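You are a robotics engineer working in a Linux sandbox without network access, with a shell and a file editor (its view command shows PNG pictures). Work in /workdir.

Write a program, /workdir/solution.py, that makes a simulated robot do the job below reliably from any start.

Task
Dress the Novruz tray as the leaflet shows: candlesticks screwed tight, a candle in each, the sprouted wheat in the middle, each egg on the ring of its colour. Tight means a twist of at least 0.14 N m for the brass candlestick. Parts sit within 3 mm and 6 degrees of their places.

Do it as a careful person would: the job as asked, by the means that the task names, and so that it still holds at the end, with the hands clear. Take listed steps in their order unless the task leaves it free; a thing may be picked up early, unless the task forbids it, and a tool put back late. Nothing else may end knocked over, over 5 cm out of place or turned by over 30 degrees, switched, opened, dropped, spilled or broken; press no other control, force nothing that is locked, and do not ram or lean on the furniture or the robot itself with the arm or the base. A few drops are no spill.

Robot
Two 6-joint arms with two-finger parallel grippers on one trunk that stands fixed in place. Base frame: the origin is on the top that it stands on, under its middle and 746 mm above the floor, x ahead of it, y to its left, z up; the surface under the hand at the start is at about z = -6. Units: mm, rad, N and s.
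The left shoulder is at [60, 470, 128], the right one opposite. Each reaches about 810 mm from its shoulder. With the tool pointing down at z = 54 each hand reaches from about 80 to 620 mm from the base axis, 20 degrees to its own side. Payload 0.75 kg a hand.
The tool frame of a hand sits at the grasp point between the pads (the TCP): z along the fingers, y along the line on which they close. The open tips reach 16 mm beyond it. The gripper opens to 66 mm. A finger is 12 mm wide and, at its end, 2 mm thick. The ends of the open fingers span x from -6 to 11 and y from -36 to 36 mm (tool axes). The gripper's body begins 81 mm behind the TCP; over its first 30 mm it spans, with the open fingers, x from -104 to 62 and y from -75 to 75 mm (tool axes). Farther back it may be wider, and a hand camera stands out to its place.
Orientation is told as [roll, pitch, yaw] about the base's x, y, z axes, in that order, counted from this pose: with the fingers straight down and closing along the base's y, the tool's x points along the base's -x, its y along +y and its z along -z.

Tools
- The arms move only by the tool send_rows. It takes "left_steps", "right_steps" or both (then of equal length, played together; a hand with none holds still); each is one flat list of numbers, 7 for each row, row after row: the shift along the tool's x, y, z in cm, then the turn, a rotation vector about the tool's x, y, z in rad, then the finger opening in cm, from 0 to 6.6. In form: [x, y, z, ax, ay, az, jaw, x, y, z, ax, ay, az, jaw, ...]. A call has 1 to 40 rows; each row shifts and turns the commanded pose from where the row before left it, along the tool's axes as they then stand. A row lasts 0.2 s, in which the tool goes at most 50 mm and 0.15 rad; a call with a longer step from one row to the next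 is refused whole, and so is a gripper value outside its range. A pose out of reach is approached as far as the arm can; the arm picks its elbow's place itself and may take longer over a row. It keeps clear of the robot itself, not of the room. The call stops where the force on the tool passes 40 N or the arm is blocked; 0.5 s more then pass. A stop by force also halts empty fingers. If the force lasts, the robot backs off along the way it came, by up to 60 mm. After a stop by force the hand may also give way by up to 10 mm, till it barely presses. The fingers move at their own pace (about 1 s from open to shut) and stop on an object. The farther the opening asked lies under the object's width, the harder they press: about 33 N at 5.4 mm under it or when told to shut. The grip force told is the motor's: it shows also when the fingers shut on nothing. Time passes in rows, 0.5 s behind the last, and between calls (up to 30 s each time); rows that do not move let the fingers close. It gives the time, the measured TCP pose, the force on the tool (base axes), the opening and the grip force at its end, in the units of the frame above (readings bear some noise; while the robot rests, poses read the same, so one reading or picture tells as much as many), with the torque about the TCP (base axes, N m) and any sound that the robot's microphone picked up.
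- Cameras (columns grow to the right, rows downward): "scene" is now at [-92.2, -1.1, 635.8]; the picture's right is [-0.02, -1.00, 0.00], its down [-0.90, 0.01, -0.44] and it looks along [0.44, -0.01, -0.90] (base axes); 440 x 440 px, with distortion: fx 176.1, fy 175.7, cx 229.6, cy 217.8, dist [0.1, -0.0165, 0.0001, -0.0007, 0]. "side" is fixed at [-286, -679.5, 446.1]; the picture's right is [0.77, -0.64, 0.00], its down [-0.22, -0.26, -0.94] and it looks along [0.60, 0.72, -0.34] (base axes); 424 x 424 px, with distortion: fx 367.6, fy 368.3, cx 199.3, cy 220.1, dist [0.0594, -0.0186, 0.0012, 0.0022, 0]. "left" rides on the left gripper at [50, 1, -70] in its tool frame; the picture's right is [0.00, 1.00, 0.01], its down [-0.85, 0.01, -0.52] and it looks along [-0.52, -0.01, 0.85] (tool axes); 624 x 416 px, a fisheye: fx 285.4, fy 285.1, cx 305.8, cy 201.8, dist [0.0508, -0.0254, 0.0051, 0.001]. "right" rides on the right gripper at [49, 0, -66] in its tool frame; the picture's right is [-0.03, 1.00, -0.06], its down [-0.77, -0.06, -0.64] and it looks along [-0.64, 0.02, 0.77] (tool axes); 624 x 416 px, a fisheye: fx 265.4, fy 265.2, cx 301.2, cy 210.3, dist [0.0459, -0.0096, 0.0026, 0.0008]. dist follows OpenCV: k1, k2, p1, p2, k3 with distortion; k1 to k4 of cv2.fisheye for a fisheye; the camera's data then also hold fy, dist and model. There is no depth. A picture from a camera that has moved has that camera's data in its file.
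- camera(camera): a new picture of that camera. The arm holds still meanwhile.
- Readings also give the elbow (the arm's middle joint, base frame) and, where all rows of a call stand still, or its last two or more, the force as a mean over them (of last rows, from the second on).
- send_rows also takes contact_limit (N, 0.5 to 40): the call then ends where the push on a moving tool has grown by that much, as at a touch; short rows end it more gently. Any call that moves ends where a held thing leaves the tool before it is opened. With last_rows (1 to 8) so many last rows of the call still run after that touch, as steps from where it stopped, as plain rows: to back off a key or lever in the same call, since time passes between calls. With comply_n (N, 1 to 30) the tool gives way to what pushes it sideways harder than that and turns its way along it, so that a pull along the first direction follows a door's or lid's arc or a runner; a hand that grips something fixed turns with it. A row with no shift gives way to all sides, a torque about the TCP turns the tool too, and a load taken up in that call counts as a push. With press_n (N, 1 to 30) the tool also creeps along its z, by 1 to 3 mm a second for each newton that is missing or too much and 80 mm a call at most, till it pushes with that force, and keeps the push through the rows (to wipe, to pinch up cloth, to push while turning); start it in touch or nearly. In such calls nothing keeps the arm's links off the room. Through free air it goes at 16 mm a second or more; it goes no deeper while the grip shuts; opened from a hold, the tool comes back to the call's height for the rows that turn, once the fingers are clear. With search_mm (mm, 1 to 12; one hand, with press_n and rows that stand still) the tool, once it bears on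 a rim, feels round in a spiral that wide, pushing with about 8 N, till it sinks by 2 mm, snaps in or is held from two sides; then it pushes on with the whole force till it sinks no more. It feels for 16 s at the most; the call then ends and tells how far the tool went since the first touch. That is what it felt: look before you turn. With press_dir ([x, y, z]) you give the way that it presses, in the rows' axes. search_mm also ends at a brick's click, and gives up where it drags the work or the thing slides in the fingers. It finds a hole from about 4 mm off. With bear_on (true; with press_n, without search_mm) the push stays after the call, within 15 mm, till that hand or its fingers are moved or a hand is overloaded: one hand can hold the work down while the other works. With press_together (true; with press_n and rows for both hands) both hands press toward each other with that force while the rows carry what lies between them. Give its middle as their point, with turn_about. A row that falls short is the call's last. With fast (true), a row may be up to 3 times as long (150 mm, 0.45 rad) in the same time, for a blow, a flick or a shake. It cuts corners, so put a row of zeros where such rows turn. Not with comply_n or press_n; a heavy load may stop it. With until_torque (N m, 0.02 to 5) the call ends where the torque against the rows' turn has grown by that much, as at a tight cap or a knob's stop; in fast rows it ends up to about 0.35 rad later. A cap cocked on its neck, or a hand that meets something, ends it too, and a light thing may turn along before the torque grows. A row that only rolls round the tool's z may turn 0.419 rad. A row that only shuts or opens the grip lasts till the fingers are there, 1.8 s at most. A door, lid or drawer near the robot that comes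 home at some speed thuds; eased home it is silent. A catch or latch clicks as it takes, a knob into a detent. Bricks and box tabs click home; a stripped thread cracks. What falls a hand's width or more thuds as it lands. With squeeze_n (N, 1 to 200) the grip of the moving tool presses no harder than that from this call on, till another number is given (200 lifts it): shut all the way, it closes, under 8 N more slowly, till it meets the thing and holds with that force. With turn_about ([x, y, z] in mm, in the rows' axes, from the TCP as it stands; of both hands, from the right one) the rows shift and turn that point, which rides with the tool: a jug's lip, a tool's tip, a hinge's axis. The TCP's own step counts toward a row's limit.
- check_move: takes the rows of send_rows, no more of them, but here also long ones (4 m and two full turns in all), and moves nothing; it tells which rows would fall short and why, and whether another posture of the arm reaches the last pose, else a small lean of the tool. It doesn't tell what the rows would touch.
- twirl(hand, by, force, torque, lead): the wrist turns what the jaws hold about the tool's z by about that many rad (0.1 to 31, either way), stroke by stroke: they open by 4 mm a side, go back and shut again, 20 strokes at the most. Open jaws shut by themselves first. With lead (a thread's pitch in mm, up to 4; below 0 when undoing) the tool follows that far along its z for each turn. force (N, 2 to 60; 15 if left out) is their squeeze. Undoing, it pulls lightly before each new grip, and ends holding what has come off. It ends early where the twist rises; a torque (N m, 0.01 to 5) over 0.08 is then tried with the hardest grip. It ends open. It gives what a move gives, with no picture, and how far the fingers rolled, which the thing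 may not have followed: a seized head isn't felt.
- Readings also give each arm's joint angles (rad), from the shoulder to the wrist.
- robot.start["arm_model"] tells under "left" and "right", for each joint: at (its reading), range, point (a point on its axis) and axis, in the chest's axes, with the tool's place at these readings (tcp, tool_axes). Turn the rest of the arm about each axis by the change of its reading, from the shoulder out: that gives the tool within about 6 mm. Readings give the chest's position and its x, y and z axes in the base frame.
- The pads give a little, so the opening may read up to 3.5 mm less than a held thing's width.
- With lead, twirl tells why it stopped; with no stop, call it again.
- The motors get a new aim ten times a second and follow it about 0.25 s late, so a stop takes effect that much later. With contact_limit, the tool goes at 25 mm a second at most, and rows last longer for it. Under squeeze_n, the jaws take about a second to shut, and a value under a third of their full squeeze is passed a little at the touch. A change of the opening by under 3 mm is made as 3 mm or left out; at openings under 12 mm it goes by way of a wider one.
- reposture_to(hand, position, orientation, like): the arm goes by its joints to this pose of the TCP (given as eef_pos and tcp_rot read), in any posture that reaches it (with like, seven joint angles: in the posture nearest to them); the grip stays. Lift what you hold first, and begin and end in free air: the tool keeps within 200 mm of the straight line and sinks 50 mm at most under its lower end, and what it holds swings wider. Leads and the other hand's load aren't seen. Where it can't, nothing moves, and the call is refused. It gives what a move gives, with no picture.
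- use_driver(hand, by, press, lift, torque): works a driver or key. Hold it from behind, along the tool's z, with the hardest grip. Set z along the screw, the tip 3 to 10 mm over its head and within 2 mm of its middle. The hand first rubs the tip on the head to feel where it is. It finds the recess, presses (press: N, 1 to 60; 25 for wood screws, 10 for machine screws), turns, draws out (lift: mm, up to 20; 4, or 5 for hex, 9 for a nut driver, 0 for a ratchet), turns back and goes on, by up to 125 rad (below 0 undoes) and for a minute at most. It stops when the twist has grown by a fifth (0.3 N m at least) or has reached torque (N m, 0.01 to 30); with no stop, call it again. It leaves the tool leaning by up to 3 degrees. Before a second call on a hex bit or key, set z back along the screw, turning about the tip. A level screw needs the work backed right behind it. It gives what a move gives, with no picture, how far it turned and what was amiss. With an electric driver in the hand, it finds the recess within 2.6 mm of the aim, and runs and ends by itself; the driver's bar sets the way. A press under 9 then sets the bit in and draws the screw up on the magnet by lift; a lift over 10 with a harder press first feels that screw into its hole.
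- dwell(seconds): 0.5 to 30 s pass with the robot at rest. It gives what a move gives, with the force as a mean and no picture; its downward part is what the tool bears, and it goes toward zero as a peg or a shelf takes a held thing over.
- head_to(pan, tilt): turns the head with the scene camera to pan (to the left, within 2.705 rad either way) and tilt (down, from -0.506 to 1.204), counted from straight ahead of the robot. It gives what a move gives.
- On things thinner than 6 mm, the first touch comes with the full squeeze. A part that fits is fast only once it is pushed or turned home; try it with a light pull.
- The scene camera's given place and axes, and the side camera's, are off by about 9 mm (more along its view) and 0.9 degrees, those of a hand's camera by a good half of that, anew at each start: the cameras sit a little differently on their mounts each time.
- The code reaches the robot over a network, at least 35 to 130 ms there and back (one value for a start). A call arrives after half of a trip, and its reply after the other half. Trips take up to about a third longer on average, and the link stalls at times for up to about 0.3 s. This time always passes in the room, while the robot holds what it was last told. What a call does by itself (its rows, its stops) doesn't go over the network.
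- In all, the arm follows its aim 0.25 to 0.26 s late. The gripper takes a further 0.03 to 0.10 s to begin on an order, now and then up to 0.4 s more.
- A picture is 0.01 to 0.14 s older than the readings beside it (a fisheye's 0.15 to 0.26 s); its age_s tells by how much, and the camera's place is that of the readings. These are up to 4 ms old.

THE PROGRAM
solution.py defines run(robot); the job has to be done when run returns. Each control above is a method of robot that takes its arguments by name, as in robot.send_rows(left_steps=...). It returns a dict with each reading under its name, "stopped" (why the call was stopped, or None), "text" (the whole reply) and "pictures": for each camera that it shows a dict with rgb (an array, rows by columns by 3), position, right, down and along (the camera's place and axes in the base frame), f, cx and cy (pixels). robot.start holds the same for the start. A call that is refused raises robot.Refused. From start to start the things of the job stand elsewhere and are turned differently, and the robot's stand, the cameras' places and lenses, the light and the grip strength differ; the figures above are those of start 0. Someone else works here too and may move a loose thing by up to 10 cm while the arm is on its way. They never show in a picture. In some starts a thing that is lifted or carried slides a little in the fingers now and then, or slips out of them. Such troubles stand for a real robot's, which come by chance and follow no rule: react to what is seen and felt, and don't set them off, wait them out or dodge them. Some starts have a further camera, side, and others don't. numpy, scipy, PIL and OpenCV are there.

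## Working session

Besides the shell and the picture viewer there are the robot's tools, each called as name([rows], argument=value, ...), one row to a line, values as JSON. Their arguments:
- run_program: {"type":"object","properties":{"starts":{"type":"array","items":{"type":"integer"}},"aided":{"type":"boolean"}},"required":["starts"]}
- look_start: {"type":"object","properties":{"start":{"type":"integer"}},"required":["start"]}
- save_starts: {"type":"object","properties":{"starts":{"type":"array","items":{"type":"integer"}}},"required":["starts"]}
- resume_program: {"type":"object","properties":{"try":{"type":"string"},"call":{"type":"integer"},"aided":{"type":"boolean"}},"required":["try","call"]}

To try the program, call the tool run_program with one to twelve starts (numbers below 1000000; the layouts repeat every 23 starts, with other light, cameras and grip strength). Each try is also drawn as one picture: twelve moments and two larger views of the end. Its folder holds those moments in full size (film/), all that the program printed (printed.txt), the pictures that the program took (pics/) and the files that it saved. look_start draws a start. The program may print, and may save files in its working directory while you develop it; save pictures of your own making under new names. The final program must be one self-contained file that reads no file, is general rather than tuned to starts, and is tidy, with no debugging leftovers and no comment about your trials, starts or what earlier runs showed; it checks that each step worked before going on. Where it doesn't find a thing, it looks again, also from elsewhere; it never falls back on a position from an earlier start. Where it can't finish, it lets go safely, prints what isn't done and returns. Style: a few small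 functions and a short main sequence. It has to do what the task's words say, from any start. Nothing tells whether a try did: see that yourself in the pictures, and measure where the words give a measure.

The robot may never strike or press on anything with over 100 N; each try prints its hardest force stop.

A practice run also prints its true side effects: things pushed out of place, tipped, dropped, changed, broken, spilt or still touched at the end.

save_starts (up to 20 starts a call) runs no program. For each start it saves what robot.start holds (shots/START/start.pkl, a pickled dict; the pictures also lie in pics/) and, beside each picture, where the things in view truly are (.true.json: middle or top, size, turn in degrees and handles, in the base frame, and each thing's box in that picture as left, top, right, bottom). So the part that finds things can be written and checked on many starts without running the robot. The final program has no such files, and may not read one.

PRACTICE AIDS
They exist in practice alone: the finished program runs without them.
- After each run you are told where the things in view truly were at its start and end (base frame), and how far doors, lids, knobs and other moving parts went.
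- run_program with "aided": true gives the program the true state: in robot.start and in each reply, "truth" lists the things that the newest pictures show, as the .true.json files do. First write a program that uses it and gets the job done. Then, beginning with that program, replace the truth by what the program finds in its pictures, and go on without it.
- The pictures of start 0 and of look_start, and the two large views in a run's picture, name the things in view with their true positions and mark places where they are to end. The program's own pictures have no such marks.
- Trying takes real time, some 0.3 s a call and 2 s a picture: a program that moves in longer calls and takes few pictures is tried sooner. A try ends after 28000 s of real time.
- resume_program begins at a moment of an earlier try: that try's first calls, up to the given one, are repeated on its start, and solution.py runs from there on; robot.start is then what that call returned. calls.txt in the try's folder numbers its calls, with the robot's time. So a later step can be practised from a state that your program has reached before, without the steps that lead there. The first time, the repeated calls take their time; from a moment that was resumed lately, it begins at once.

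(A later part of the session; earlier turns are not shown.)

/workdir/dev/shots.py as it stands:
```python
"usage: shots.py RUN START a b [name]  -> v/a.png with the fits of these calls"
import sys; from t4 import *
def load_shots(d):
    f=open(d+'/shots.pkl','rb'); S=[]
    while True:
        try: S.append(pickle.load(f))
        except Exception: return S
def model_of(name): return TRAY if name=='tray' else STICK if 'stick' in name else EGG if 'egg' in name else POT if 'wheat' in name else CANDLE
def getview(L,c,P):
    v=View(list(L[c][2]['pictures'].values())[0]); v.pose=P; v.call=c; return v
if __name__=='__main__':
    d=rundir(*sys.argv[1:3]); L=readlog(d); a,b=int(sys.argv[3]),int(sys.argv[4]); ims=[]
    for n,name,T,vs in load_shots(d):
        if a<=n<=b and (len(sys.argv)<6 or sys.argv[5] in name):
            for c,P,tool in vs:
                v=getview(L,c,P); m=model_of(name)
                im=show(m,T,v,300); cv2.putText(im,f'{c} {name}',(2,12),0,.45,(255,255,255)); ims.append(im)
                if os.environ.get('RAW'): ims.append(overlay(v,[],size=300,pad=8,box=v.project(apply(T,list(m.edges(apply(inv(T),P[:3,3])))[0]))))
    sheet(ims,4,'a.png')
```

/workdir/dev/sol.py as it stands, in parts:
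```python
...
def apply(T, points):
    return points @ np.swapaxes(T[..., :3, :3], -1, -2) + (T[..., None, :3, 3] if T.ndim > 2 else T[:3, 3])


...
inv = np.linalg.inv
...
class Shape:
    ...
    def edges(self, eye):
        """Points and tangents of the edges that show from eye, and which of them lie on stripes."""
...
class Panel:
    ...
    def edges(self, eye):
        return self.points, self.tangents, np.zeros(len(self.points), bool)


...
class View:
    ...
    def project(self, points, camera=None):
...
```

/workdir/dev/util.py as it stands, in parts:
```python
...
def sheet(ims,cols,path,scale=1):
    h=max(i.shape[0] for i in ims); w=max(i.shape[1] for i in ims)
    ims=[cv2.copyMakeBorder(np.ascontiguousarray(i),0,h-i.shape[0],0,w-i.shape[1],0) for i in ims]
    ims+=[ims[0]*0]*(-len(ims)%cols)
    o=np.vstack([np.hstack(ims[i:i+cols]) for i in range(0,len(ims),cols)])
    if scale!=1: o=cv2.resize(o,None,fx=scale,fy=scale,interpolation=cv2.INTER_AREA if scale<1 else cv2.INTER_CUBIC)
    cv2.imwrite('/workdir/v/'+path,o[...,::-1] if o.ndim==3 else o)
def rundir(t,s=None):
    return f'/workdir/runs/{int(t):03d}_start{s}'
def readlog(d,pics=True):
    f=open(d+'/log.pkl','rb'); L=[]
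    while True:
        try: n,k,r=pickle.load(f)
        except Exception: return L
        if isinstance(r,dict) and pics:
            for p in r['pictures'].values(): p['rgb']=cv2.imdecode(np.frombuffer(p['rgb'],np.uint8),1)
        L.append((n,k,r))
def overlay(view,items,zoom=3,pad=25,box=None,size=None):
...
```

View /workdir/runs/017_start15/film.png

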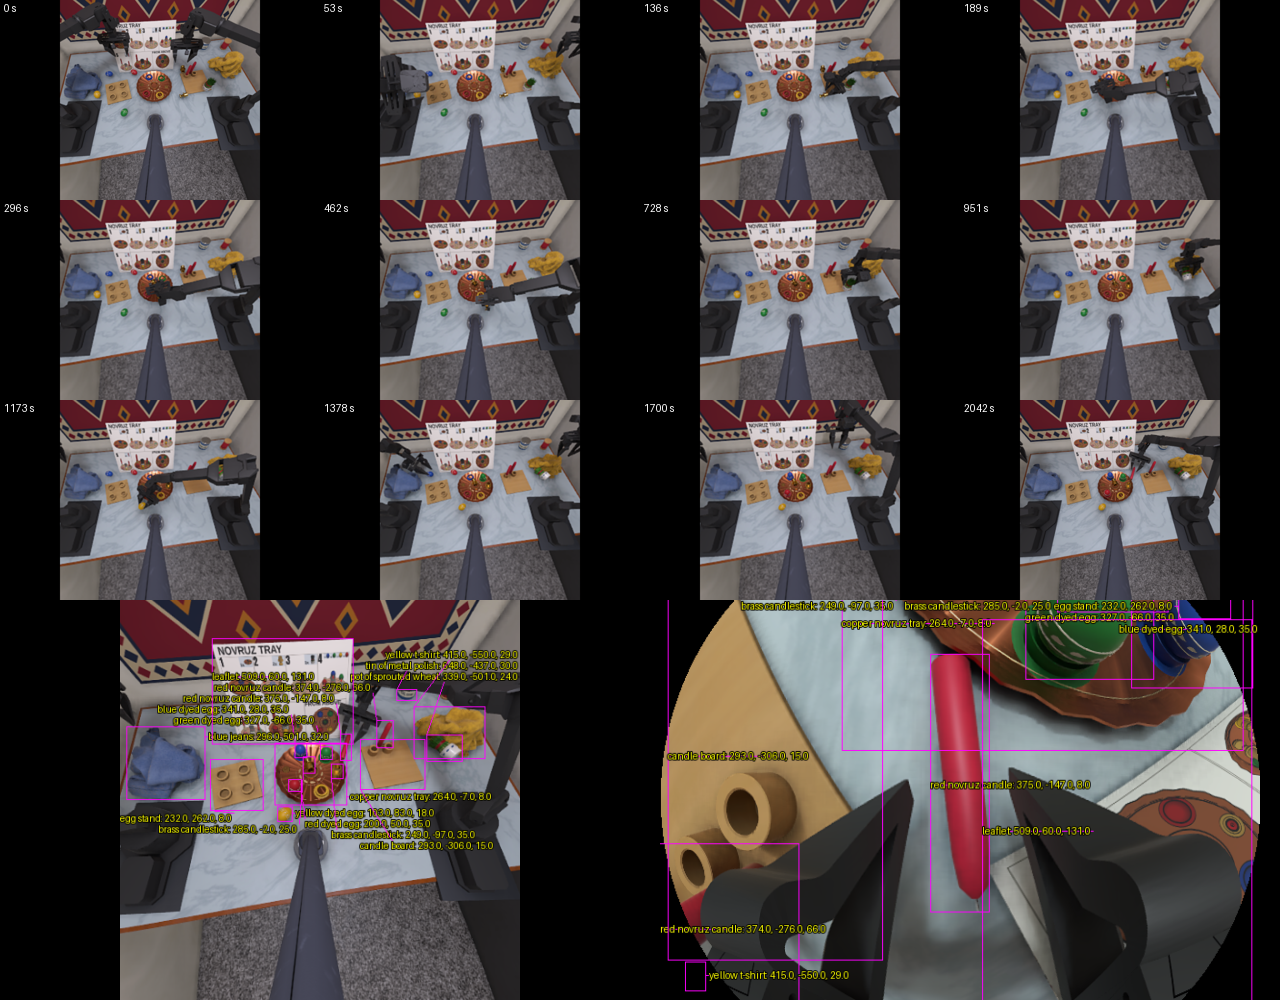

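```bash
cd /workdir; grep -v "settle\|travel\|tray \[\|sight\|CK" runs/017_start15/dbg.txt | cut -c1-170 | awk -F'[][ ]' '$2<420'
```

```text
[0 0s] leaflet 0.93 [559.3  71.  262.6]
[33 53s] calibrated [264.7  -0.6  -1.8] 257.02 [0.5 0.3 0.3 0.4 0.2 0.2 0.4 0.4 0.2 0.3 0.3 0.2 0.2 0.4]
[35 58s] leaflet 0.96 [557.7  64.4 256. ]
[65 95s] egg stand 0.94 [231.6 258.8   5.8]
[65 95s] candle board 0.79 [ 291.  -307.1    5.8]
[65 95s] survey green egg [([71.0, 196.0, 16.0], 0.95), ([227.0, -362.0, 44.0], 0.39), ([325.0, -48.0, 21.0], 0.31)] <err -1.2 0.5 -0.8 tilt 101>
[65 95s] survey blue egg [([375.0, 335.0, 17.0], 0.89), ([336.0, 41.0, 19.0], 0.38), ([384.0, 149.0, 17.0], 0.0)] <err 1.0 0.2 -0.1 tilt 101>
[65 95s] survey red egg [([384.0, 149.0, 17.0], 0.86), ([607.0, -595.0, 27.0], 0.5), ([198.0, 56.0, 16.0], 0.46)] <err -0.2 -0.6 -1.2 tilt 85>
[65 95s] survey yellow egg [([205.0, 389.0, 18.0], 0.96), ([191.0, -26.0, 21.0], 0.3), ([177.0, -198.0, 23.0], 0.27)] <err 0.7 1.1 0.5 tilt 101>
[65 95s] survey sprouted wheat [([230.0, -365.0, 53.0], 0.68), ([207.0, -352.0, 22.0], 0.15), ([250.0, -362.0, 24.0], 0.15)] <err 0.2 1.8 -0.0 tilt 0>
[65 95s] survey candle [([365.0, -281.0, 68.0], 0.82), ([339.0, -247.0, 69.0], 0.75), ([423.0, 120.0, 58.0], 0.39)] <err -0.7 0.1 2.9 tilt 0>
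[65 95s] survey candle [([339.0, -247.0, 69.0], 0.75), ([423.0, 120.0, 58.0], 0.39), ([377.0, 159.0, 62.0], 0.32)] <err -1.1 -1.0 3.9 tilt 0>
[65 95s] survey candlestick [([175.0, -201.0, 18.0], 0.6), ([398.0, -228.0, 17.0], 0.58), ([378.0, -225.0, 13.0], 0.31)] <err 0.0 -0.5 0.8 tilt 81>
[65 95s] survey candlestick [([398.0, -228.0, 17.0], 0.58), ([378.0, -225.0, 13.0], 0.31), ([323.0, -569.0, 19.0], 0.24)] <err -0.2 -0.6 0.2 tilt 81>
[65 95s] leaflet 0.3 <err 7.5 1.3 0.5 tilt 0>
[69 128s] inspect candlestick [ 175.3 -201.2   16.6] 80.43 0.67 0.67 <err 0.1 -0.2 -0.6 tilt 81>
[69 128s] plan candlestick right lean 54.0 pick 1.51 total 2.3 to 0 0.0
[71 136s] hover [-0.4  0.6  1.6] 0.39 0.65 <err -0.3 0.4 1.0 tilt 81>
[75 142s] grip 0 26.0
[78 143s] held [ 0.4 -0.4 -0.4] 1.7 0.64 tilt 78.88 <err -0.3 -0.3 1.2 tilt 80>
[78 143s] carry 0.8 [ 1.5  0.9  1.1 -1.1  0.9 -1.5]
[80 149s] held [ 0.7  0.2 -1.1] 0.72 0.67 tilt 0.72 <err 0.1 -1.1 1.3 tilt 2>
[80 149s]   rel [-5.5  0.3 22.9]
[83 153s] held [ 0.5  0.  -0.3] 0.27 0.7 tilt 0.46 <err 0.1 -0.4 2.3 tilt 2>
[83 153s]   rel [-1.7 -0.6 11.8]
[89 160s] held [ 0.2 -0.1 -0.3] 1.14 0.67 tilt 1.02 <err -0.2 -0.5 2.4 tilt 0>
[89 160s]   rel [0.3 0.5 2.8]
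[93 166s] held [-0.2  0.1 -0.3] 1.01 0.67 tilt 0.31 <err 1.3 0.6 2.2 tilt 3>
[93 166s]   rel [3.  0.1 6.5]
[98 173s] held [ 0.7 -0.2 -0.4] 1.92 0.66 tilt 2.2 <err 0.5 -0.6 3.1 tilt 0>
[98 173s]   rel [0.1 0.7 3.1]
[107 184s] held [-0.5  0.2  0. ] 1.5 0.62 tilt 1.14 <err 0.3 0.3 2.9 tilt 4>
[107 184s]   rel [ 2.1 -1.6  7. ]
[115 195s] held [-0.1  0.1 -0.1] 0.57 0.7 tilt 0.52 <err 0.9 -0.2 3.1 tilt 3>
[115 195s]   rel [0.4 0.9 3.2]
[124 206s] held [ 0.5 -0.3  0.1] 1.96 0.64 tilt 2.4 <err 0.1 -0.5 3.0 tilt 0>
[124 206s]   rel [0.  0.9 3.4]
[128 214s] grip 40.65 39.9
[134 223s] inspect candlestick [271.    1.   26.1] 106.48 0.74 0.74 <err -1.9 -7.7 -0.2 tilt 106>
[138 232s] inspect candlestick [272.    1.4  26. ] 105.12 0.78 0.78 <err -0.9 -7.3 -0.2 tilt 106>
[138 232s] plan candlestick left lean -63.0 pick 3.19 total 3.49 to 0 0.0
[141 244s] hover [-0.2  0.4  0.4] 1.15 0.76 <err -1.1 -6.9 0.2 tilt 106>
[151 258s] grip 0 26.0
[153 260s] held [ 0.6  1.  -0.3] 2.21 0.34 tilt 102.17 <err -9.2 -9.8 -1.3 tilt 81>
[153 260s] carry 0.28 [-0.6  0.5  1.8 -1.2  1.1  2.2]
[155 265s] held [-0.   0.4 -0.2] 1.02 0.23 tilt 0.97 <err -0.1 -7.9 9.9 tilt 22>
[159 274s] grip 40.65 40.7
[165 281s] inspect candlestick [277.6   0.7  24.8] 85.42 0.79 0.79 <err -1.3 -8.0 0.6 tilt 85>
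[165 281s] plan candlestick right lean -36.0 pick 1.69 total 1.81 to 0 0.0
[168 296s] hover [ 0.6 -0.5 -0.8] 0.04 0.79 <err -0.7 -8.5 -0.2 tilt 85>
[172 302s] grip 0 26.0
[174 304s] held [ 2.3  0.2 -0.5] 0.21 0.71 tilt 84.39 <err -0.9 -8.2 -0.4 tilt 84>
[174 304s] carry 0.12 [ 1.1  0.8  1.1  0.5  0.8 -1. ]
[176 309s] held [-0.   0.1  0. ] 0.32 0.72 tilt 0.39 <err -1.6 -7.5 1.2 tilt 0>
[180 318s] grip 40.65 41.2
[185 325s] inspect candlestick [277.8  -0.1  24.5] 85.16 0.71 0.71 <err -2.0 -7.7 0.3 tilt 85>
[185 325s] plan candlestick left lean -63.0 pick 2.16 total 2.46 to 0 0.0
[188 339s] hover [-0.   0.3  0.2] 0.53 0.78 <err -2.0 -7.4 0.4 tilt 85>
[193 347s] grip 0 26.7
[196 349s] held [ 0.5 -0.2 -1.4] 0.33 0.75 tilt 85.05 <err -1.5 -7.6 0.8 tilt 85>
[196 349s] carry 0.29 [-0.6  0.6  1.8 -1.3  1.2  2.3]
[198 353s] held [-0.  -0.1 -1.2] 1.09 0.67 tilt 0.76 <err -0.4 -7.3 2.7 tilt 0>
[198 353s]   rel [-2.1  7.8 22.9]
[201 356s] held [ 0.1 -0.  -0.3] 0.19 0.62 tilt 0.28 <err -1.1 1.1 2.8 tilt 1>
[201 356s]   rel [-0.9 -0.3 13.1]
[208 364s] held [ 0.1 -0.1 -0.4] 1.59 0.67 tilt 1.01 <err -0.5 1.5 2.9 tilt 2>
[208 364s]   rel [ 0.8 -0.5  4.1]
[217 375s] held [ 0.   0.  -0.3] 0.27 0.62 tilt 0.36 <err -0.4 1.3 2.1 tilt 1>
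[217 375s]   rel [ 2.7 -1.2  4.7]
[224 382s] held [ 0.1 -0.1 -0.3] 0.83 0.61 tilt 0.57 <err -1.0 1.2 3.3 tilt 2>
[224 382s]   rel [0.1 0.1 3.3]
[229 388s] held [ 0.1 -0.2 -0.2] 2.92 0.62 tilt 2.21 <err -1.4 1.8 2.3 tilt 3>
[229 388s]   rel [ 0.5 -2.2  4.3]
[237 398s] held [ 0.   0.  -0.6] 0.1 0.65 tilt 0.58 <err -0.3 1.5 2.3 tilt 1>
[237 398s]   rel [0.4 0.7 3.7]
[241 403s] held [ 0.2  0.1 -1. ] 3.15 0.62 tilt 2.87 <err -1.0 0.9 2.4 tilt 4>
[241 403s]   rel [ 0.1 -0.2  3.6]
[246 413s] grip 40.65 41.2
[252 427s] inspect candlestick [ 398.4 -227.7   18.1] 80.62 0.7 0.7 <err 3.5 2.6 0.9 tilt 81>
[252 427s] plan candlestick right lean -90.0 pick 1.06 total 3.85 to [100.  -80.   16.9] 81.0
[254 438s] hover [-1.1 -0.3 -0.2] 0.76 0.66 <err 2.4 2.3 0.6 tilt 81>
[259 446s] grip 0 25.8
[261 447s] held [ 0.1  0.4 -2. ] 0.87 0.62 tilt 80.72 <err 2.2 2.0 1.3 tilt 80>
[261 447s] carry 0.06 [ 1.5  0.5  1.7 -0.2  1.   1.6]
[263 454s] held [ 0.2 -0.1 -1.1] 1.47 0.79 tilt 79.64 <err 0.8 -1.7 1.3 tilt 80>
[263 454s]   rel [-0.7  1.1 25.1]
[265 456s] held [-0.  -0.1 -0.1] 0.23 0.72 tilt 80.82 <err 0.2 -1.5 1.0 tilt 81>
[265 456s]   rel [-0.4  1.3 13.2]
[270 462s] held [ 0.   0.1 -0.4] 0.14 0.68 tilt 80.93 <err 0.7 -1.9 0.3 tilt 83>
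[270 462s]   rel [1.1 0.6 0.6]
[272 464s] grip 40.65 40.7
[277 471s] inspect candlestick [ 97.9 -82.4  16.8] 78.61 0.73 0.73 <err 0.5 -2.0 -0.4 tilt 78>
[277 471s] plan candlestick right lean -45.0 pick 0.09 total 0.27 to 0 0.0
[279 473s] hover [ 0.1 -0.4 -0.8] 0.58 0.81 <err 0.6 -2.4 -1.2 tilt 78>
[284 480s] grip 0 26.0
[286 482s] held [ 1.4  0.2 -0.4] 1.94 0.81 tilt 81.58 <err 1.1 -2.0 -0.2 tilt 81>
[286 482s] carry 0.19 [ 1.5  0.7  1.4 -0.8  1.4  2.2]
[288 486s] held [ 0.1 -0.2 -0.6] 0.62 0.66 tilt 0.5 <err 1.0 -0.5 1.1 tilt 1>
[288 486s]   rel [-1.1  1.  22.9]
[291 488s] held [ 0.  -0.  -0.1] 0.68 0.64 tilt 0.91 <err 1.4 -0.6 1.1 tilt 1>
[291 488s]   rel [-1.4  0.2 10.8]
[297 496s] held [-0.   0.1 -0.1] 0.32 0.65 tilt 0.47 <err 0.7 -0.7 0.7 tilt 1>
[297 496s]   rel [0.2 1.2 2.6]
[306 507s] held [ 0.2 -0.1 -0.4] 0.35 0.67 tilt 0.08 <err 0.3 -0.2 1.2 tilt 0>
[306 507s]   rel [-0.3  0.4  0.2]
[308 509s] grip 40.65 41.2
[313 517s] inspect candlestick [249.6 -98.3  38.6] 0.32 0.76 0.76 <err -0.3 -0.4 0.3 tilt 0>
[313 517s] RESULT candlestick [ 0.  -0.1 -0.2] 0.32 <err 0.1 -0.5 0.3 tilt 0>
[317 529s] stroke [ 0.2 -0.1  4.3] 0.66 <err 0.5 -0.6 1.0 tilt 0>
[320 534s] grip 0 26.5
[321 548s] roll 5.4 2.69 26.2 {}
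[323 551s] grip 40.65 40.1
[326 560s] stroke [ 0.1 -0.2  2.7] 0.61 <err 1.4 -0.7 0.9 tilt 0>
[332 568s] grip 0 26.7
[333 583s] roll 5.4 2.69 26.7 {}
[335 585s] grip 40.65 40.7
[338 594s] stroke [ 0.1 -0.1  1.9] 0.65 <err 0.8 -0.4 1.3 tilt 0>
[343 601s] grip 0 26.7
[344 618s] roll 5.4 2.7 26.7 {}
[346 620s] grip 40.65 40.5
[349 630s] stroke [ 0.1 -0.2  0.9] 0.71 <err 0.8 -0.4 1.1 tilt 0>
[355 638s] grip 0 26.0
[356 646s] roll 5.4 0.12 26.0 {'stopped': 'stopped in row 22 (right hand): the torque grew by the amount asked; the commanded pose is now the measured one'}
[358 649s] grip 40.65 40.9
[360 654s] stroke [ 0.2 -0.1  0.8] 0.67 <err 0.9 0.6 1.8 tilt 0>
[364 660s] grip 0 26.7
[365 672s] roll 0.6 -2.26 26.0 {'stopped': 'stopped in row 31 (right hand): the torque grew by the amount asked; the commanded pose is now the measured one'}
[367 674s] grip 40.65 40.9
[373 683s] inspect sprouted wheat [ 139.8 -388.3   16.6] 89.88 0.71 0.71 <err -88.0 -20.9 -36.6 tilt 0>
[377 692s] inspect sprouted wheat [ 235.1 -363.    34.3] 48.99 0.37 0.37 <err 7.3 4.5 -19.0 tilt 0>
[381 699s] inspect sprouted wheat [ 230.9 -368.1   36.1] 14.17 0.61 0.61 <err 3.1 -0.7 -17.1 tilt 0>
[385 707s] inspect sprouted wheat [ 137.  -395.1   31.2] 97.06 0.69 0.69 <err -90.8 -27.7 -22.0 tilt 0>
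[389 714s] inspect sprouted wheat [ 233.7 -372.    43.7] 2.74 0.54 0.54 <err 6.0 -4.5 -9.5 tilt 0>
[393 719s] inspect sprouted wheat [ 230.4 -367.9   56.1] 7.98 0.53 0.53 <err 2.6 -0.5 2.9 tilt 0>
[393 719s] plan sprouted wheat right lean -27.0 pick 0.28 total 0.5 to 0 0.0
[395 726s] hover [-2.9 -0.1 -1.4] 2.53 0.34 <err -0.3 -0.6 1.5 tilt 0>
[400 735s] grip 0 52.3
[402 736s] held [-0.4 -1.5 -4.5] 21.05 0.31 tilt 13.99 <err 0.4 1.4 5.3 tilt 0>
[402 736s] carry 0.14 [ 1.2  0.7  1.2 -0.   1.1  0.4]
[404 743s] held [ 0.  -1.8  0.1] 3.59 0.34 tilt 3.25 <err 7.1 1.1 2.5 tilt 5>
[404 743s]   rel [ 1.  -3.2 36. ]
[411 754s] held [0.7 0.9 0.8] 1.75 0.34 tilt 1.98 <err 17.6 9.8 -10.2 tilt 18>
[411 754s]   rel [-1.8  2.5 18.3]
```

```bash
cd /workdir && grep -v "settle\|travel\|tray \[\|sight\|CK\|survey\|  rel" runs/017_start15/dbg.txt | cut -c1-150 | awk -F'[][ ]' '$2>=420 && $2<900'; grep -c camera runs/017_start15/calls.txt; tail -1 runs/017_start15/dbg.txt; grep SETB runs/017_start15/dbg.txt | cut -c1-200
```

```text
[423 778s] grip 66 65.9
[429 787s] inspect sprouted wheat [ 331.  -375.2   38.7] 56.29 0.28 0.0 <err 43.5 166.2 14.4 tilt 90>
[433 794s] inspect sprouted wheat [ 366.5 -363.9   23.3] 132.97 0.34 0.0 <err 79.0 177.5 -1.0 tilt 90>
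[465 838s] egg stand 0.93 [231.8 258.6   5.8]
[465 838s] candle board 0.85 [ 291.3 -306.8    5.8]
[469 853s] inspect sprouted wheat [ 289.5 -540.8   22.5] 95.73 0.53 0.53 <err 2.0 0.6 -1.8 tilt 90>
[469 853s] plan sprouted wheat right lean -63.0 pick 1.36 total 2.9 to 0 0.0
[471 859s] hover [ 1.1 -0.7  0. ] 2.88 0.52 <err 3.1 -0.1 -1.8 tilt 90>
[476 867s] grip 0 52.1
[478 869s] held [ 1.5  0.5 -2.9] 0.81 0.5 tilt 94.6 <err 2.8 -0.3 -0.0 tilt 90>
[478 869s] carry inf [ 1.3  1.4  0.3 -0.5  2.5  2.6]
[482 875s] grip 66 65.9
[487 882s] inspect sprouted wheat [ 292.4 -537.9   24.2] 92.98 0.59 0.59 <err 3.8 0.5 -0.1 tilt 90>
[487 882s] plan sprouted wheat right lean -63.0 pick 1.53 total 3.07 to 0 0.0
[489 889s] hover [-1.2 -0.8 -0.6] 2.39 0.55 <err 2.6 -0.3 -0.6 tilt 90>
[493 896s] grip 0 51.9
[495 897s] held [ 0.3 -0.  -1.4] 0.97 0.61 tilt 95.02 <err 2.3 -0.5 0.2 tilt 90>
[495 897s] carry 1.19 [ 1.5  1.   1.  -1.1  1.6  2.1]
[497 903s] held [-0.4  0.2 -0.4] 1.55 0.59 tilt 1.64 <err 0.9 -0.8 -1.1 tilt 6>
[504 913s] held [-1.5 -1.7 -2.5] 16.6 0.28 tilt 16.22 <err 15.5 -5.7 -15.8 tilt 26>
[508 923s] grip 66 65.7
[513 930s] inspect sprouted wheat [ 358.  -522.3   52.7] 11.96 0.52 0.52 <err 36.3 4.4 22.4 tilt 78>
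[517 937s] inspect sprouted wheat [ 308.4 -524.8   29.2] 71.29 0.36 0.26 <err -13.2 1.9 -1.0 tilt 78>
[521 943s] inspect sprouted wheat [ 323.1 -526.7   30.1] 77.1 0.55 0.55 <err 1.4 -0.0 -0.2 tilt 78>
[521 943s] plan sprouted wheat right lean -54.0 pick 0.79 total 1.44 to 0 0.0
[523 947s] hover [-0.3 -0.7  0.1] 6.35 0.58 <err 1.1 -0.7 -0.1 tilt 78>
[527 954s] grip 0 52.5
[529 956s] held [-0.8  0.3  0.2] 0.32 0.51 tilt 84.1 <err 0.8 -0.9 -0.9 tilt 80>
[529 956s] carry 0.66 [ 1.5  0.7  1.5 -1.2  1.   2. ]
[531 961s] held [ 3.5 -0.5 -3.9] 13.01 0.5 tilt 13.0 <err 0.2 -0.4 -1.0 tilt 13>
[538 973s] held [ 2.7  0.7 -3.1] 16.79 0.29 tilt 16.64 <err 10.1 0.2 -11.0 tilt 24>
[542 982s] grip 66 65.9
[548 994s] inspect green egg [ 71.9 195.5  18.5] 101.49 0.93 0.93 <err -1.3 -1.5 1.3 tilt 101>
[548 994s] plan green egg left lean -63.0 pick 0.3 total 2.66 to [204.6 212.1  35.5] 0.0
[550 999s] hover [-0.   0.2  0.3] 0.25 0.86 <err -1.3 -1.3 1.6 tilt 101>
[555 1007s] grip 0 40.5
[557 1009s] held [ 1.1 -0.2 -0.4] 0.58 0.71 tilt 100.82 <err -0.9 -1.6 1.3 tilt 101>
[557 1009s] carry 0.48 [-1.7  0.5  2.   1.   1.4 -2.6]
[559 1014s] held [ 0.2  0.1 -0.7] 0.44 0.81 tilt 1.54 <err -1.9 -0.5 2.0 tilt 1>
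[563 1018s] held [-0.5 -0.   0.5] 0.49 0.7 tilt 0.64 <err -1.0 -0.9 1.8 tilt 0>
[567 1023s] held [-0.5  0.1  0.1] 3.23 0.62 tilt 3.54 <err -0.5 -0.3 1.6 tilt 3>
[569 1025s] grip 53.89 54.4
[574 1035s] inspect green egg [207.  212.3  36.3] 4.85 0.9 0.9 <err 0.6 0.3 1.0 tilt 3>
[574 1035s] plan green egg left lean -9.0 pick 0.1 total 0.37 to 0 0.0
[576 1044s] hover [-0.7 -0.8  1.3] 1.62 0.82 <err -0.1 -0.4 2.4 tilt 3>
[582 1054s] grip 0 39.3
[584 1055s] held [-0.  -0.2 -0.7] 1.88 0.95 tilt 4.34 <err -0.8 -0.6 2.4 tilt 3>
[584 1055s] carry 0.51 [-1.1  1.1  0.4  0.   1.5 -0.1]
[587 1059s] held [ 0.1  0.2 -0. ] 1.08 0.88 tilt 0.76 <err 0.4 1.4 1.7 tilt 2>
[592 1065s] held [ 0.1  0.  -0.1] 0.59 0.78 tilt 0.55 <err -0.7 1.5 2.2 tilt 2>
[598 1071s] held [ 0.2 -0.2 -1.2] 1.0 0.86 tilt 1.34 <err 1.3 -0.6 1.5 tilt 3>
[600 1073s] grip 53.89 53.8
[605 1081s] inspect green egg [324.  -67.5  35.9] 2.4 0.85 0.85 <err 0.2 0.4 1.7 tilt 3>
[605 1081s] RESULT green egg [-0.6 -0.9 -0.1] 2.4 <err 0.3 0.5 1.7 tilt 3>
[609 1088s] inspect yellow egg [205.5 388.8  17.5] 100.54 0.88 0.88 <err -1.2 1.3 0.3 tilt 101>
[609 1088s] plan yellow egg left lean 135.0 pick 0.09 total 3.73 to [100.   80.   18.6] 100.0
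[611 1092s] hover [0.7 0.3 0.3] 0.29 0.95 <err -0.4 1.6 0.5 tilt 101>
[616 1100s] grip 0 39.5
[618 1101s] held [ 0.1 -0.1 -0.9] 0.31 0.84 tilt 99.48 <err -0.8 1.0 1.0 tilt 100>
[618 1101s] carry 0.35 [-1.7  0.3  2.   1.   0.6  1.5]
[620 1109s] held [-0.1 -0.  -0.1] 0.37 0.8 tilt 100.37 <err -1.1 -1.6 0.5 tilt 101>
[623 1112s] held [ 0.2 -0.  -1.1] 0.68 0.72 tilt 100.91 <err -0.9 -1.0 1.6 tilt 101>
[632 1123s] held [ 0.  -0.  -0.1] 0.38 0.69 tilt 100.37 <err -1.0 -0.8 2.3 tilt 101>
[634 1125s] grip 53.89 53.3
[639 1132s] inspect yellow egg [98.6 79.8 19.2] 100.67 0.98 0.98 <err -1.0 -0.1 2.0 tilt 101>
[639 1132s] plan yellow egg right lean -63.0 pick 0.37 total 0.85 to 0 0.0
[642 1145s] hover [ 1.  -0.1 -0.2] 0.5 0.85 <err -0.0 -0.2 1.8 tilt 101>
[649 1156s] grip 0 39.5
[651 1158s] held [-0.1  0.4  0.1] 0.46 0.73 tilt 100.89 <err 0.3 -0.9 1.2 tilt 101>
[651 1158s] carry 0.42 [ 1.7  0.5  1.9 -1.6  0.9  2.4]
[653 1163s] held [-0.5 -0.   0.2] 0.28 0.65 tilt 0.78 <err -0.4 0.3 1.6 tilt 0>
[656 1165s] held [ 0.9  0.1 -0.8] 0.6 0.61 tilt 1.03 <err -0.7 -0.8 0.9 tilt 0>
[660 1169s] held [-1.9 -0.3  1.4] 1.52 0.67 tilt 2.2 <err 0.8 0.8 1.4 tilt 1>
[664 1178s] grip 53.89 53.5
[670 1185s] inspect yellow egg [99.8 80.4 18.4] 100.76 0.98 0.98 <err 0.4 0.3 1.2 tilt 101>
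[670 1185s] plan yellow egg right lean -63.0 pick 1.37 total 1.86 to 0 0.0
[672 1190s] hover [0.5 0.  0.8] 0.41 0.84 <err 0.9 0.3 2.0 tilt 101>
[676 1197s] grip 0 39.5
[678 1198s] held [ 0.7  0.3 -0.8] 0.68 0.7 tilt 100.8 <err 1.0 0.3 1.3 tilt 101>
[678 1198s] carry 0.46 [ 1.7  0.5  2.  -1.7  0.9  2.4]
[680 1203s] held [-0.5 -0.   0.1] 0.23 0.68 tilt 0.44 <err -0.7 0.5 0.8 tilt 0>
[684 1206s] held [ 1.1  0.1 -0.8] 0.91 0.67 tilt 0.92 <err -0.3 -0.1 0.6 tilt 0>
[690 1213s] held [-1.2 -0.1  0.7] 0.81 0.77 tilt 0.64 <err -0.8 -0.3 1.4 tilt 0>
[696 1220s] held [-0.9 -0.1  0.2] 3.64 0.74 tilt 2.94 <err 0.2 -1.2 1.5 tilt 4>
[700 1229s] grip 53.89 53.5
[706 1236s] inspect yellow egg [100.2  81.5  18.4] 100.87 0.96 0.96 <err -2.1 -2.7 1.1 tilt 101>
[706 1236s] plan yellow egg right lean -63.0 pick 2.34 total 2.82 to 0 0.0
[708 1241s] hover [0.3 0.1 1.3] 0.26 0.8 <err -1.9 -2.7 2.5 tilt 101>
[713 1249s] grip 0 40.3
[715 1251s] held [-1.4  0.4  0.7] 0.48 0.69 tilt 100.76 <err -1.4 -3.2 1.1 tilt 101>
[715 1251s] carry 0.56 [ 1.7  0.6  1.8 -1.4  1.   2.3]
[717 1256s] held [-0.4 -0.   0.3] 0.45 0.77 tilt 0.73 <err -1.0 -1.0 0.5 tilt 0>
[719 1257s] held [ 0.8  0.1 -0.7] 0.93 0.63 tilt 1.46 <err -1.0 0.2 0.7 tilt 1>
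[723 1261s] held [-1.8 -0.3  1.4] 1.81 0.64 tilt 2.38 <err 0.1 0.2 1.8 tilt 2>
[727 1270s] grip 53.89 53.3
[733 1283s] inspect blue egg [375.5 335.4  18.3] 101.15 0.85 0.85 <err -0.1 1.5 1.0 tilt 101>
[733 1283s] plan blue egg left lean -63.0 pick 0.11 total 1.27 to 0 0.0
[735 1286s] hover [ 0.3 -0.1  0.3] 0.98 0.8 <err 0.2 1.4 1.3 tilt 101>
[742 1297s] grip 0 39.5
[744 1299s] held [ 0.7 -0.1 -0.9] 1.45 0.71 tilt 100.81 <err 0.5 1.5 1.7 tilt 101>
[744 1299s] carry 1.1 [-0.8  0.6  1.8 -1.7  0.7  2.3]
[746 1305s] held [ 0.4 -0.2 -1. ] 0.89 0.73 tilt 1.14 <err -0.3 0.9 2.2 tilt 1>
[750 1310s] held [-0.7  0.   0.6] 0.6 0.87 tilt 0.07 <err -0.7 1.1 3.1 tilt 0>
[754 1314s] held [ 0.1 -0.1 -0.1] 1.16 0.76 tilt 0.72 <err 0.1 2.1 2.4 tilt 1>
[758 1319s] held [-0.2  0.   0.2] 0.11 0.79 tilt 0.23 <err 0.4 1.1 3.1 tilt 0>
[763 1324s] held [-0.9  0.1  0.9] 0.77 0.87 tilt 0.99 <err 0.8 1.0 2.9 tilt 1>
[773 1335s] held [-0.4 -0.   0.2] 2.41 0.79 tilt 1.9 <err 0.7 -0.2 3.4 tilt 3>
[780 1342s] held [-1.7  0.1  1.5] 0.85 0.67 tilt 1.5 <err 0.6 -1.3 4.4 tilt 2>
[789 1352s] held [-1.3  0.1 -0.3] 10.66 0.75 tilt 10.22 <err 1.0 -2.0 5.8 tilt 1>
[794 1367s] grip 53.89 53.5
[799 1373s] inspect blue egg [373.4 329.9  18.1] 101.33 0.89 0.89 <err -1.9 3.1 0.8 tilt 101>
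[799 1373s] plan blue egg left lean -63.0 pick 1.08 total 2.23 to 0 0.0
[801 1378s] hover [0.1 0.3 0.7] 0.2 0.83 <err -1.8 3.5 1.5 tilt 101>
[806 1386s] grip 0 39.9
[808 1388s] held [ 1.3  0.  -1.9] 1.61 0.68 tilt 100.44 <err -1.4 4.6 1.6 tilt 101>
[808 1388s] carry 1.07 [-0.8  0.6  1.7 -1.7  0.7  2.3]
[810 1394s] held [ 0.6 -0.1 -0.9] 1.46 0.71 tilt 1.95 <err -0.3 2.4 2.5 tilt 2>
[814 1399s] held [-0.7  0.1  0.7] 0.7 0.89 tilt 0.81 <err 0.8 1.5 2.8 tilt 1>
[818 1404s] held [-0.9  0.   0.8] 0.43 0.83 tilt 0.73 <err 0.2 -0.6 2.6 tilt 0>
[824 1410s] held [-0.8  0.   0.5] 0.58 0.74 tilt 0.8 <err 0.5 -0.8 2.9 tilt 2>
[830 1417s] held [-0.6  0.1  0.4] 0.86 0.72 tilt 1.48 <err 0.4 -1.2 3.7 tilt 1>
[835 1422s] held [-0.9  0.   0.8] 0.29 0.6 tilt 0.64 <err 0.5 -2.1 3.8 tilt 2>
[844 1433s] held [ 0.3 -0.  -1. ] 2.37 0.76 tilt 2.32 <err 0.4 -0.3 3.8 tilt 3>
[853 1444s] held [-1.8 -0.1  0.5] 3.69 0.72 tilt 3.36 <err 0.6 -2.1 4.2 tilt 6>
[855 1446s] grip 53.89 53.5
[860 1454s] inspect blue egg [346.5  30.3  14.8] 103.43 0.51 0.51 <err 7.1 9.1 -19.4 tilt 24>
[860 1454s] plan blue egg left lean -99.0 pick 12.03 total 15.76 to [100.  200.   18.6] 100.0
[862 1462s] hover [-1.8 -1.   0.2] 5.22 0.3 <err 5.3 8.0 -19.2 tilt 24>
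[864 1464s] grip 53.89 53.5
[869 1472s] inspect blue egg [339.2  24.   36.5] 25.02 0.78 0.78 <err -0.1 2.7 2.3 tilt 24>
[869 1472s] RESULT blue egg [ 2.3 -0.7  1.1] 25.02 <err 0.9 0.8 2.3 tilt 24>
[869 1472s] plan blue egg left lean -9.0 pick 0.13 total 0.29 to 0 0.0
[871 1476s] hover [-0.3  0.1  0.9] 1.99 0.76 <err 0.7 1.0 3.1 tilt 24>
[878 1488s] grip 0 39.7
[880 1490s] held [ 0.4 -0.2  0.4] 1.87 0.86 tilt 24.3 <err 0.7 0.8 2.3 tilt 23>
[880 1490s] carry 0.32 [-1.   0.8  1.  -0.1  1.3  1.3]
[882 1493s] held [-0.  -0.  -0.2] 1.08 0.94 tilt 1.23 <err 0.9 0.6 1.8 tilt 2>
[885 1496s] held [ 0. -0. -0.] 0.44 0.97 tilt 0.71 <err 0.5 1.1 2.5 tilt 2>
[889 1501s] held [-0.6  0.  -1. ] 1.04 0.95 tilt 0.99 <err -0.5 0.9 1.3 tilt 1>
[891 1503s] grip 53.89 54.2
[896 1510s] inspect red egg [383.4 149.   18.1] 84.35 0.95 0.95 <err -0.6 0.5 -0.2 tilt 85>
[896 1510s] plan red egg left lean -63.0 pick 1.06 total 1.56 to 0 0.0
[898 1513s] hover [ 0.4 -0.8  0.1] 0.49 1.0 <err -0.2 -0.3 -0.0 tilt 85>
313
[1210 2042s] cpu 148.76
[126 211s] SETBACK candlestick stopped in row 8 (right hand): the held thing left the tool; the commanded pose is now the measured one
[160 276s] SETBACK candlestick it does not show between the fingers
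[181 320s] SETBACK candlestick the tray is not where it was
[247 415s] SETBACK candlestick it does not go into its seat
[424 780s] SETBACK sprouted wheat stopped in row 7 (right hand): the force on the tool passed its limit at 47 N (the readings are from after the stop); the commanded pose is now the measured one
[483 877s] SETBACK sprouted wheat it cannot be set down as it is held
[509 925s] SETBACK sprouted wheat it does not show between the fingers
[543 984s] SETBACK sprouted wheat it does not show between the fingers
[665 1180s] SETBACK yellow egg the tray is not where it was
[701 1231s] SETBACK yellow egg the tray is not where it was
[728 1272s] SETBACK yellow egg the tray is not where it was
[795 1368s] SETBACK blue egg it does not go into its seat
[865 1466s] SETBACK blue egg it has been moved
[914 1536s] SETBACK red egg it cannot be set down as it is held
[934 1566s] SETBACK red egg it cannot be set down as it is held
[1014 1694s] SETBACK candle the tray is not where it was
[1034 1727s] SETBACK candle the tray is not where it was
[1056 1768s] SETBACK candle the tray is not where it was
[1077 1810s] SETBACK candle the tray is not where it was
[1146 1912s] SETBACK candle it does not go into its seat
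[1169 1957s] SETBACK candle it cannot be set down as it is held
[1189 2001s] SETBACK candle the tray is not where it was
[1210 2042s] SETBACK candle the tray is not where it was
```

```bash
cd /workdir && ls -l --time-style=full-iso runs/017_start15/ck*.pkl | sort -k7 | awk '{print $7, $9}' | sed 's/\.[0-9]* runs.017_start15.ck/ /; s/.pkl//' | paste -sd' '; grep " CK" runs/017_start15/dbg.txt | paste -sd' '; ls -l --time-style=full-iso runs/017_start15/pics/*.png | sort -k7 | awk '{print $7, $9}' | sed -n 100,125p | cut -c4-11,37- | paste -sd' '; ls -l --time-style=full-iso runs/008_start*/{solution.py,film.png} | awk '{print $7,$9}' | cut -c1-8,19- | sort
```

```text
04:34:52 65 04:37:41 129 04:39:02 160 04:40:03 181 04:42:22 247 04:43:27 273 04:44:34 309 04:48:37 368 04:51:36 424 04:58:37 483 05:03:48 509 05:08:10 543 05:09:06 570 05:10:14 601 05:10:21 605 05:13:43 635 05:14:49 665 05:16:11 701 05:17:10 728 05:23:49 795 05:26:27 856 05:26:50 865 05:27:42 892 05:28:20 914 05:28:57 934 05:30:02 964 05:31:06 995 05:31:47 1014 05:32:29 1034 05:33:21 1056 05:34:12 1077 05:37:00 1146 05:37:49 1169 05:38:44 1189
[65 95s] CK [129 216s] CK [160 276s] CK [181 320s] CK [247 415s] CK [273 466s] CK [309 511s] CK [368 676s] CK [424 780s] CK [483 877s] CK [509 925s] CK [543 984s] CK [570 1027s] CK [601 1075s] CK [605 1081s] CK [635 1127s] CK [665 1180s] CK [701 1231s] CK [728 1272s] CK [795 1368s] CK [856 1448s] CK [865 1466s] CK [892 1505s] CK [914 1536s] CK [934 1566s] CK [964 1614s] CK [995 1662s] CK [1014 1694s] CK [1034 1727s] CK [1056 1768s] CK [1077 1810s] CK [1146 1912s] CK [1169 1957s] CK [1189 2001s] CK
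00:00.00pics/1239_right.png 00:00.00pics/1245_right.png 00:00.00pics/1248_right.png 00:00.00pics/1255_right.png 00:00.00pics/1257_right.png 00:00.00pics/1259_right.png 00:00.00pics/1267_right.png 00:00.00pics/1269_right.png 00:00.00pics/127_right.png 00:00.00pics/136_right.png 00:00.00pics/146_right.png 00:00.00pics/155_right.png 00:00.00pics/158_right.png 00:00.00pics/160_right.png 00:00.00pics/162_right.png 00:00.00pics/166_left.png 00:00.00pics/179_left.png 00:00.00pics/182_left.png 00:00.00pics/189_left.png 00:00.00pics/192_left.png 00:00.00pics/193_left.png 00:00.00pics/197_right.png 00:00.00pics/203_right.png 00:00.00pics/205_right.png 00:00.00pics/213_right.png 00:00.00pics/215_right.png
00:00:00 runs/008_start11/film.png
00:00:00 runs/008_start15/film.png
00:00:00 runs/008_start16/film.png
00:00:00 runs/008_start18/film.png
00:00:00 runs/008_start19/film.png
00:00:00 runs/008_start4/film.png
00:00:00 runs/008_start8/film.png
00:00:00 runs/008_start9/film.png
03:21:09 runs/008_start15/solution.py
03:21:16 runs/008_start18/solution.py
03:21:26 runs/008_start9/solution.py
03:21:27 runs/008_start19/solution.py
03:21:39 runs/008_start4/solution.py
03:21:47 runs/008_start16/solution.py
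03:21:51 runs/008_start11/solution.py
03:22:03 runs/008_start8/solution.py
```

```bash
cd /workdir/dev && cat > full.py <<'EOF'
"usage: full.py RUN START call call ...  -> whole pictures with all fits of these calls"
import sys; from shots import *
d=rundir(*sys.argv[1:3]); L=readlog(d); S=load_shots(d); ims=[]
for call in map(int,sys.argv[3:]):
    items=[]; v=getview(L,call,np.eye(4))
    for n,name,T,vs in S:
        for c,P,tool in vs:
            if c==call:
                v.pose=P; p,_,_=model_of(name).edges(apply(inv(T),P[:3,3])); uv=v.project(apply(T,p))[::int(os.environ.get('N',2))]
                items.append((uv,(0,255,255) if name=='tray' else (255,0,255)))
    im=overlay(v,items,zoom=1,pad=0,box=[(0,0),(624,416)]); cv2.putText(im,str(call),(2,14),0,.5,(255,255,255)); ims.append(im)
sheet(ims,3 if len(ims)>4 else 2,'a.png')
EOF
python3 full.py 17 15 83 89 176 201 208 306
```

```text
(no output)
```

View /workdir/v/a.png

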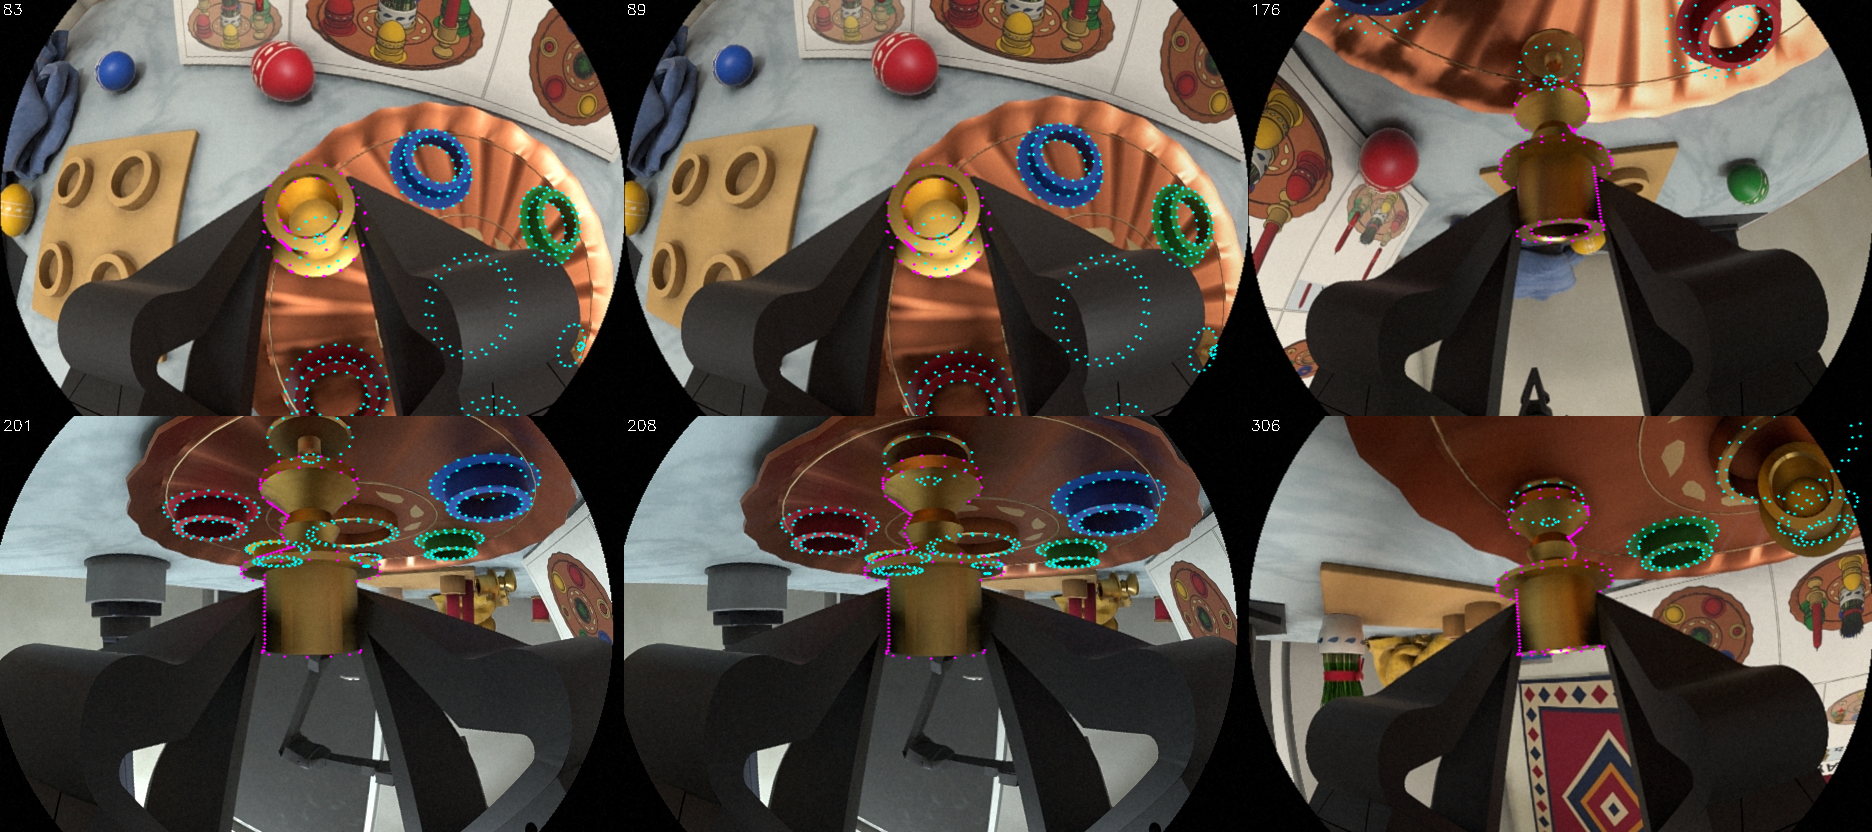

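```bash
cd /workdir/dev && RAW=1 python3 shots.py 17 15 373 404 wheat; cd ..;  grep -v "settle\|travel\|sight\|CK\|survey" runs/017_start15/dbg.txt | cut -c1-150 | awk -F'[][ ]' '$2>=1078 && $2<1150'; python3 -c "
import cv2; a=cv2.imread('/workdir/v/a.png'); import numpy as np; print(a.shape); cv2.imwrite('/workdir/v/a.png',np.vstack([a[:300],a[1500:]]))"
```

```text
[1081 1815s] inspect candle [ 339.2 -246.6   68.6] 0.39 0.77 0.77 <err 0.8 1.2 3.3 tilt 0>
[1081 1815s] plan candle right lean -9.0 pick 0.04 total 0.05 to 0 0.0
[1083 1823s] hover [-0.4  0.1  0.9] 0.0 0.62 <err 0.4 1.3 4.3 tilt 0>
[1087 1830s] grip 0 17.4
[1089 1832s] held [ 1.9  0.7 -1.8] 1.44 0.73 tilt 1.57 <err -1.2 1.7 3.8 tilt 0>
[1089 1832s] carry 0.03 [ 1.2  0.3  1.4 -0.2  1.3  0.6]
[1091 1835s] held [ 0.3 -0.  -0.3] 0.72 0.8 tilt 1.29 <err -2.2 -0.8 4.1 tilt 1>
[1091 1835s] tray [-0.   0.1  0.3] 0.8
[1091 1835s]   rel [-2.   1.  42.7]
[1093 1837s] held [ 0.3  0.  -0.2] 0.35 0.77 tilt 0.24 <err -3.3 -0.8 3.7 tilt 2>
[1093 1837s] tray [-0.2  0.5  0.3] 0.82
[1093 1837s]   rel [ 1.1  1.1 31.3]
[1101 1847s] held [ 3.3 -0.8 -7.1] 7.53 0.78 tilt 4.09 <err -3.6 -1.7 3.5 tilt 5>
[1101 1847s] tray [ 0.3  0.  -0. ] 0.79
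[1101 1847s]   rel [ 1.4  1.5 25.5]
[1110 1858s] held [ 1.9  0.3 -2. ] 2.91 0.61 tilt 1.94 <err -4.3 -1.4 -11.1 tilt 3>
[1110 1858s] tray [-0.2 -0.4 -0.1] 0.75
[1110 1858s]   rel [ 2.5  2.8 10.8]
[1117 1869s] held [-0.4  0.3 -0.7] 1.53 0.67 tilt 3.18 <err -3.2 -1.1 -12.0 tilt 4>
[1117 1869s] tray [0.4 0.3 0.6] 0.77
[1117 1869s]   rel [4.7 7.4 9.3]
[1124 1878s] held [ -2.5   0.1 -10.2] 4.19 0.66 tilt 3.02 <err -4.5 -2.0 -1.8 tilt 3>
[1124 1878s] tray [ 0.  -0.   0.4] 0.8
[1124 1878s]   rel [-0.5 -0.8 19.6]
[1133 1889s] held [ 0.9 -0.2 -1.6] 3.7 0.62 tilt 1.92 <err -4.6 -2.5 -2.5 tilt 6>
[1133 1889s] tray [ 0.1 -0.2  0.6] 0.79
[1133 1889s]   rel [ 7.   5.3 18.8]
[1140 1899s] held [-4.1  0.2 -5.1] 13.71 0.74 tilt 11.02 <err -3.6 -2.1 3.1 tilt 8>
[1140 1899s] tray [-0.3 -0.1  0.6] 0.75
[1140 1899s]   rel [-4.7  2.4 25.4]
[1145 1910s] grip 38.09 38.4
(2400, 1200, 3)
```

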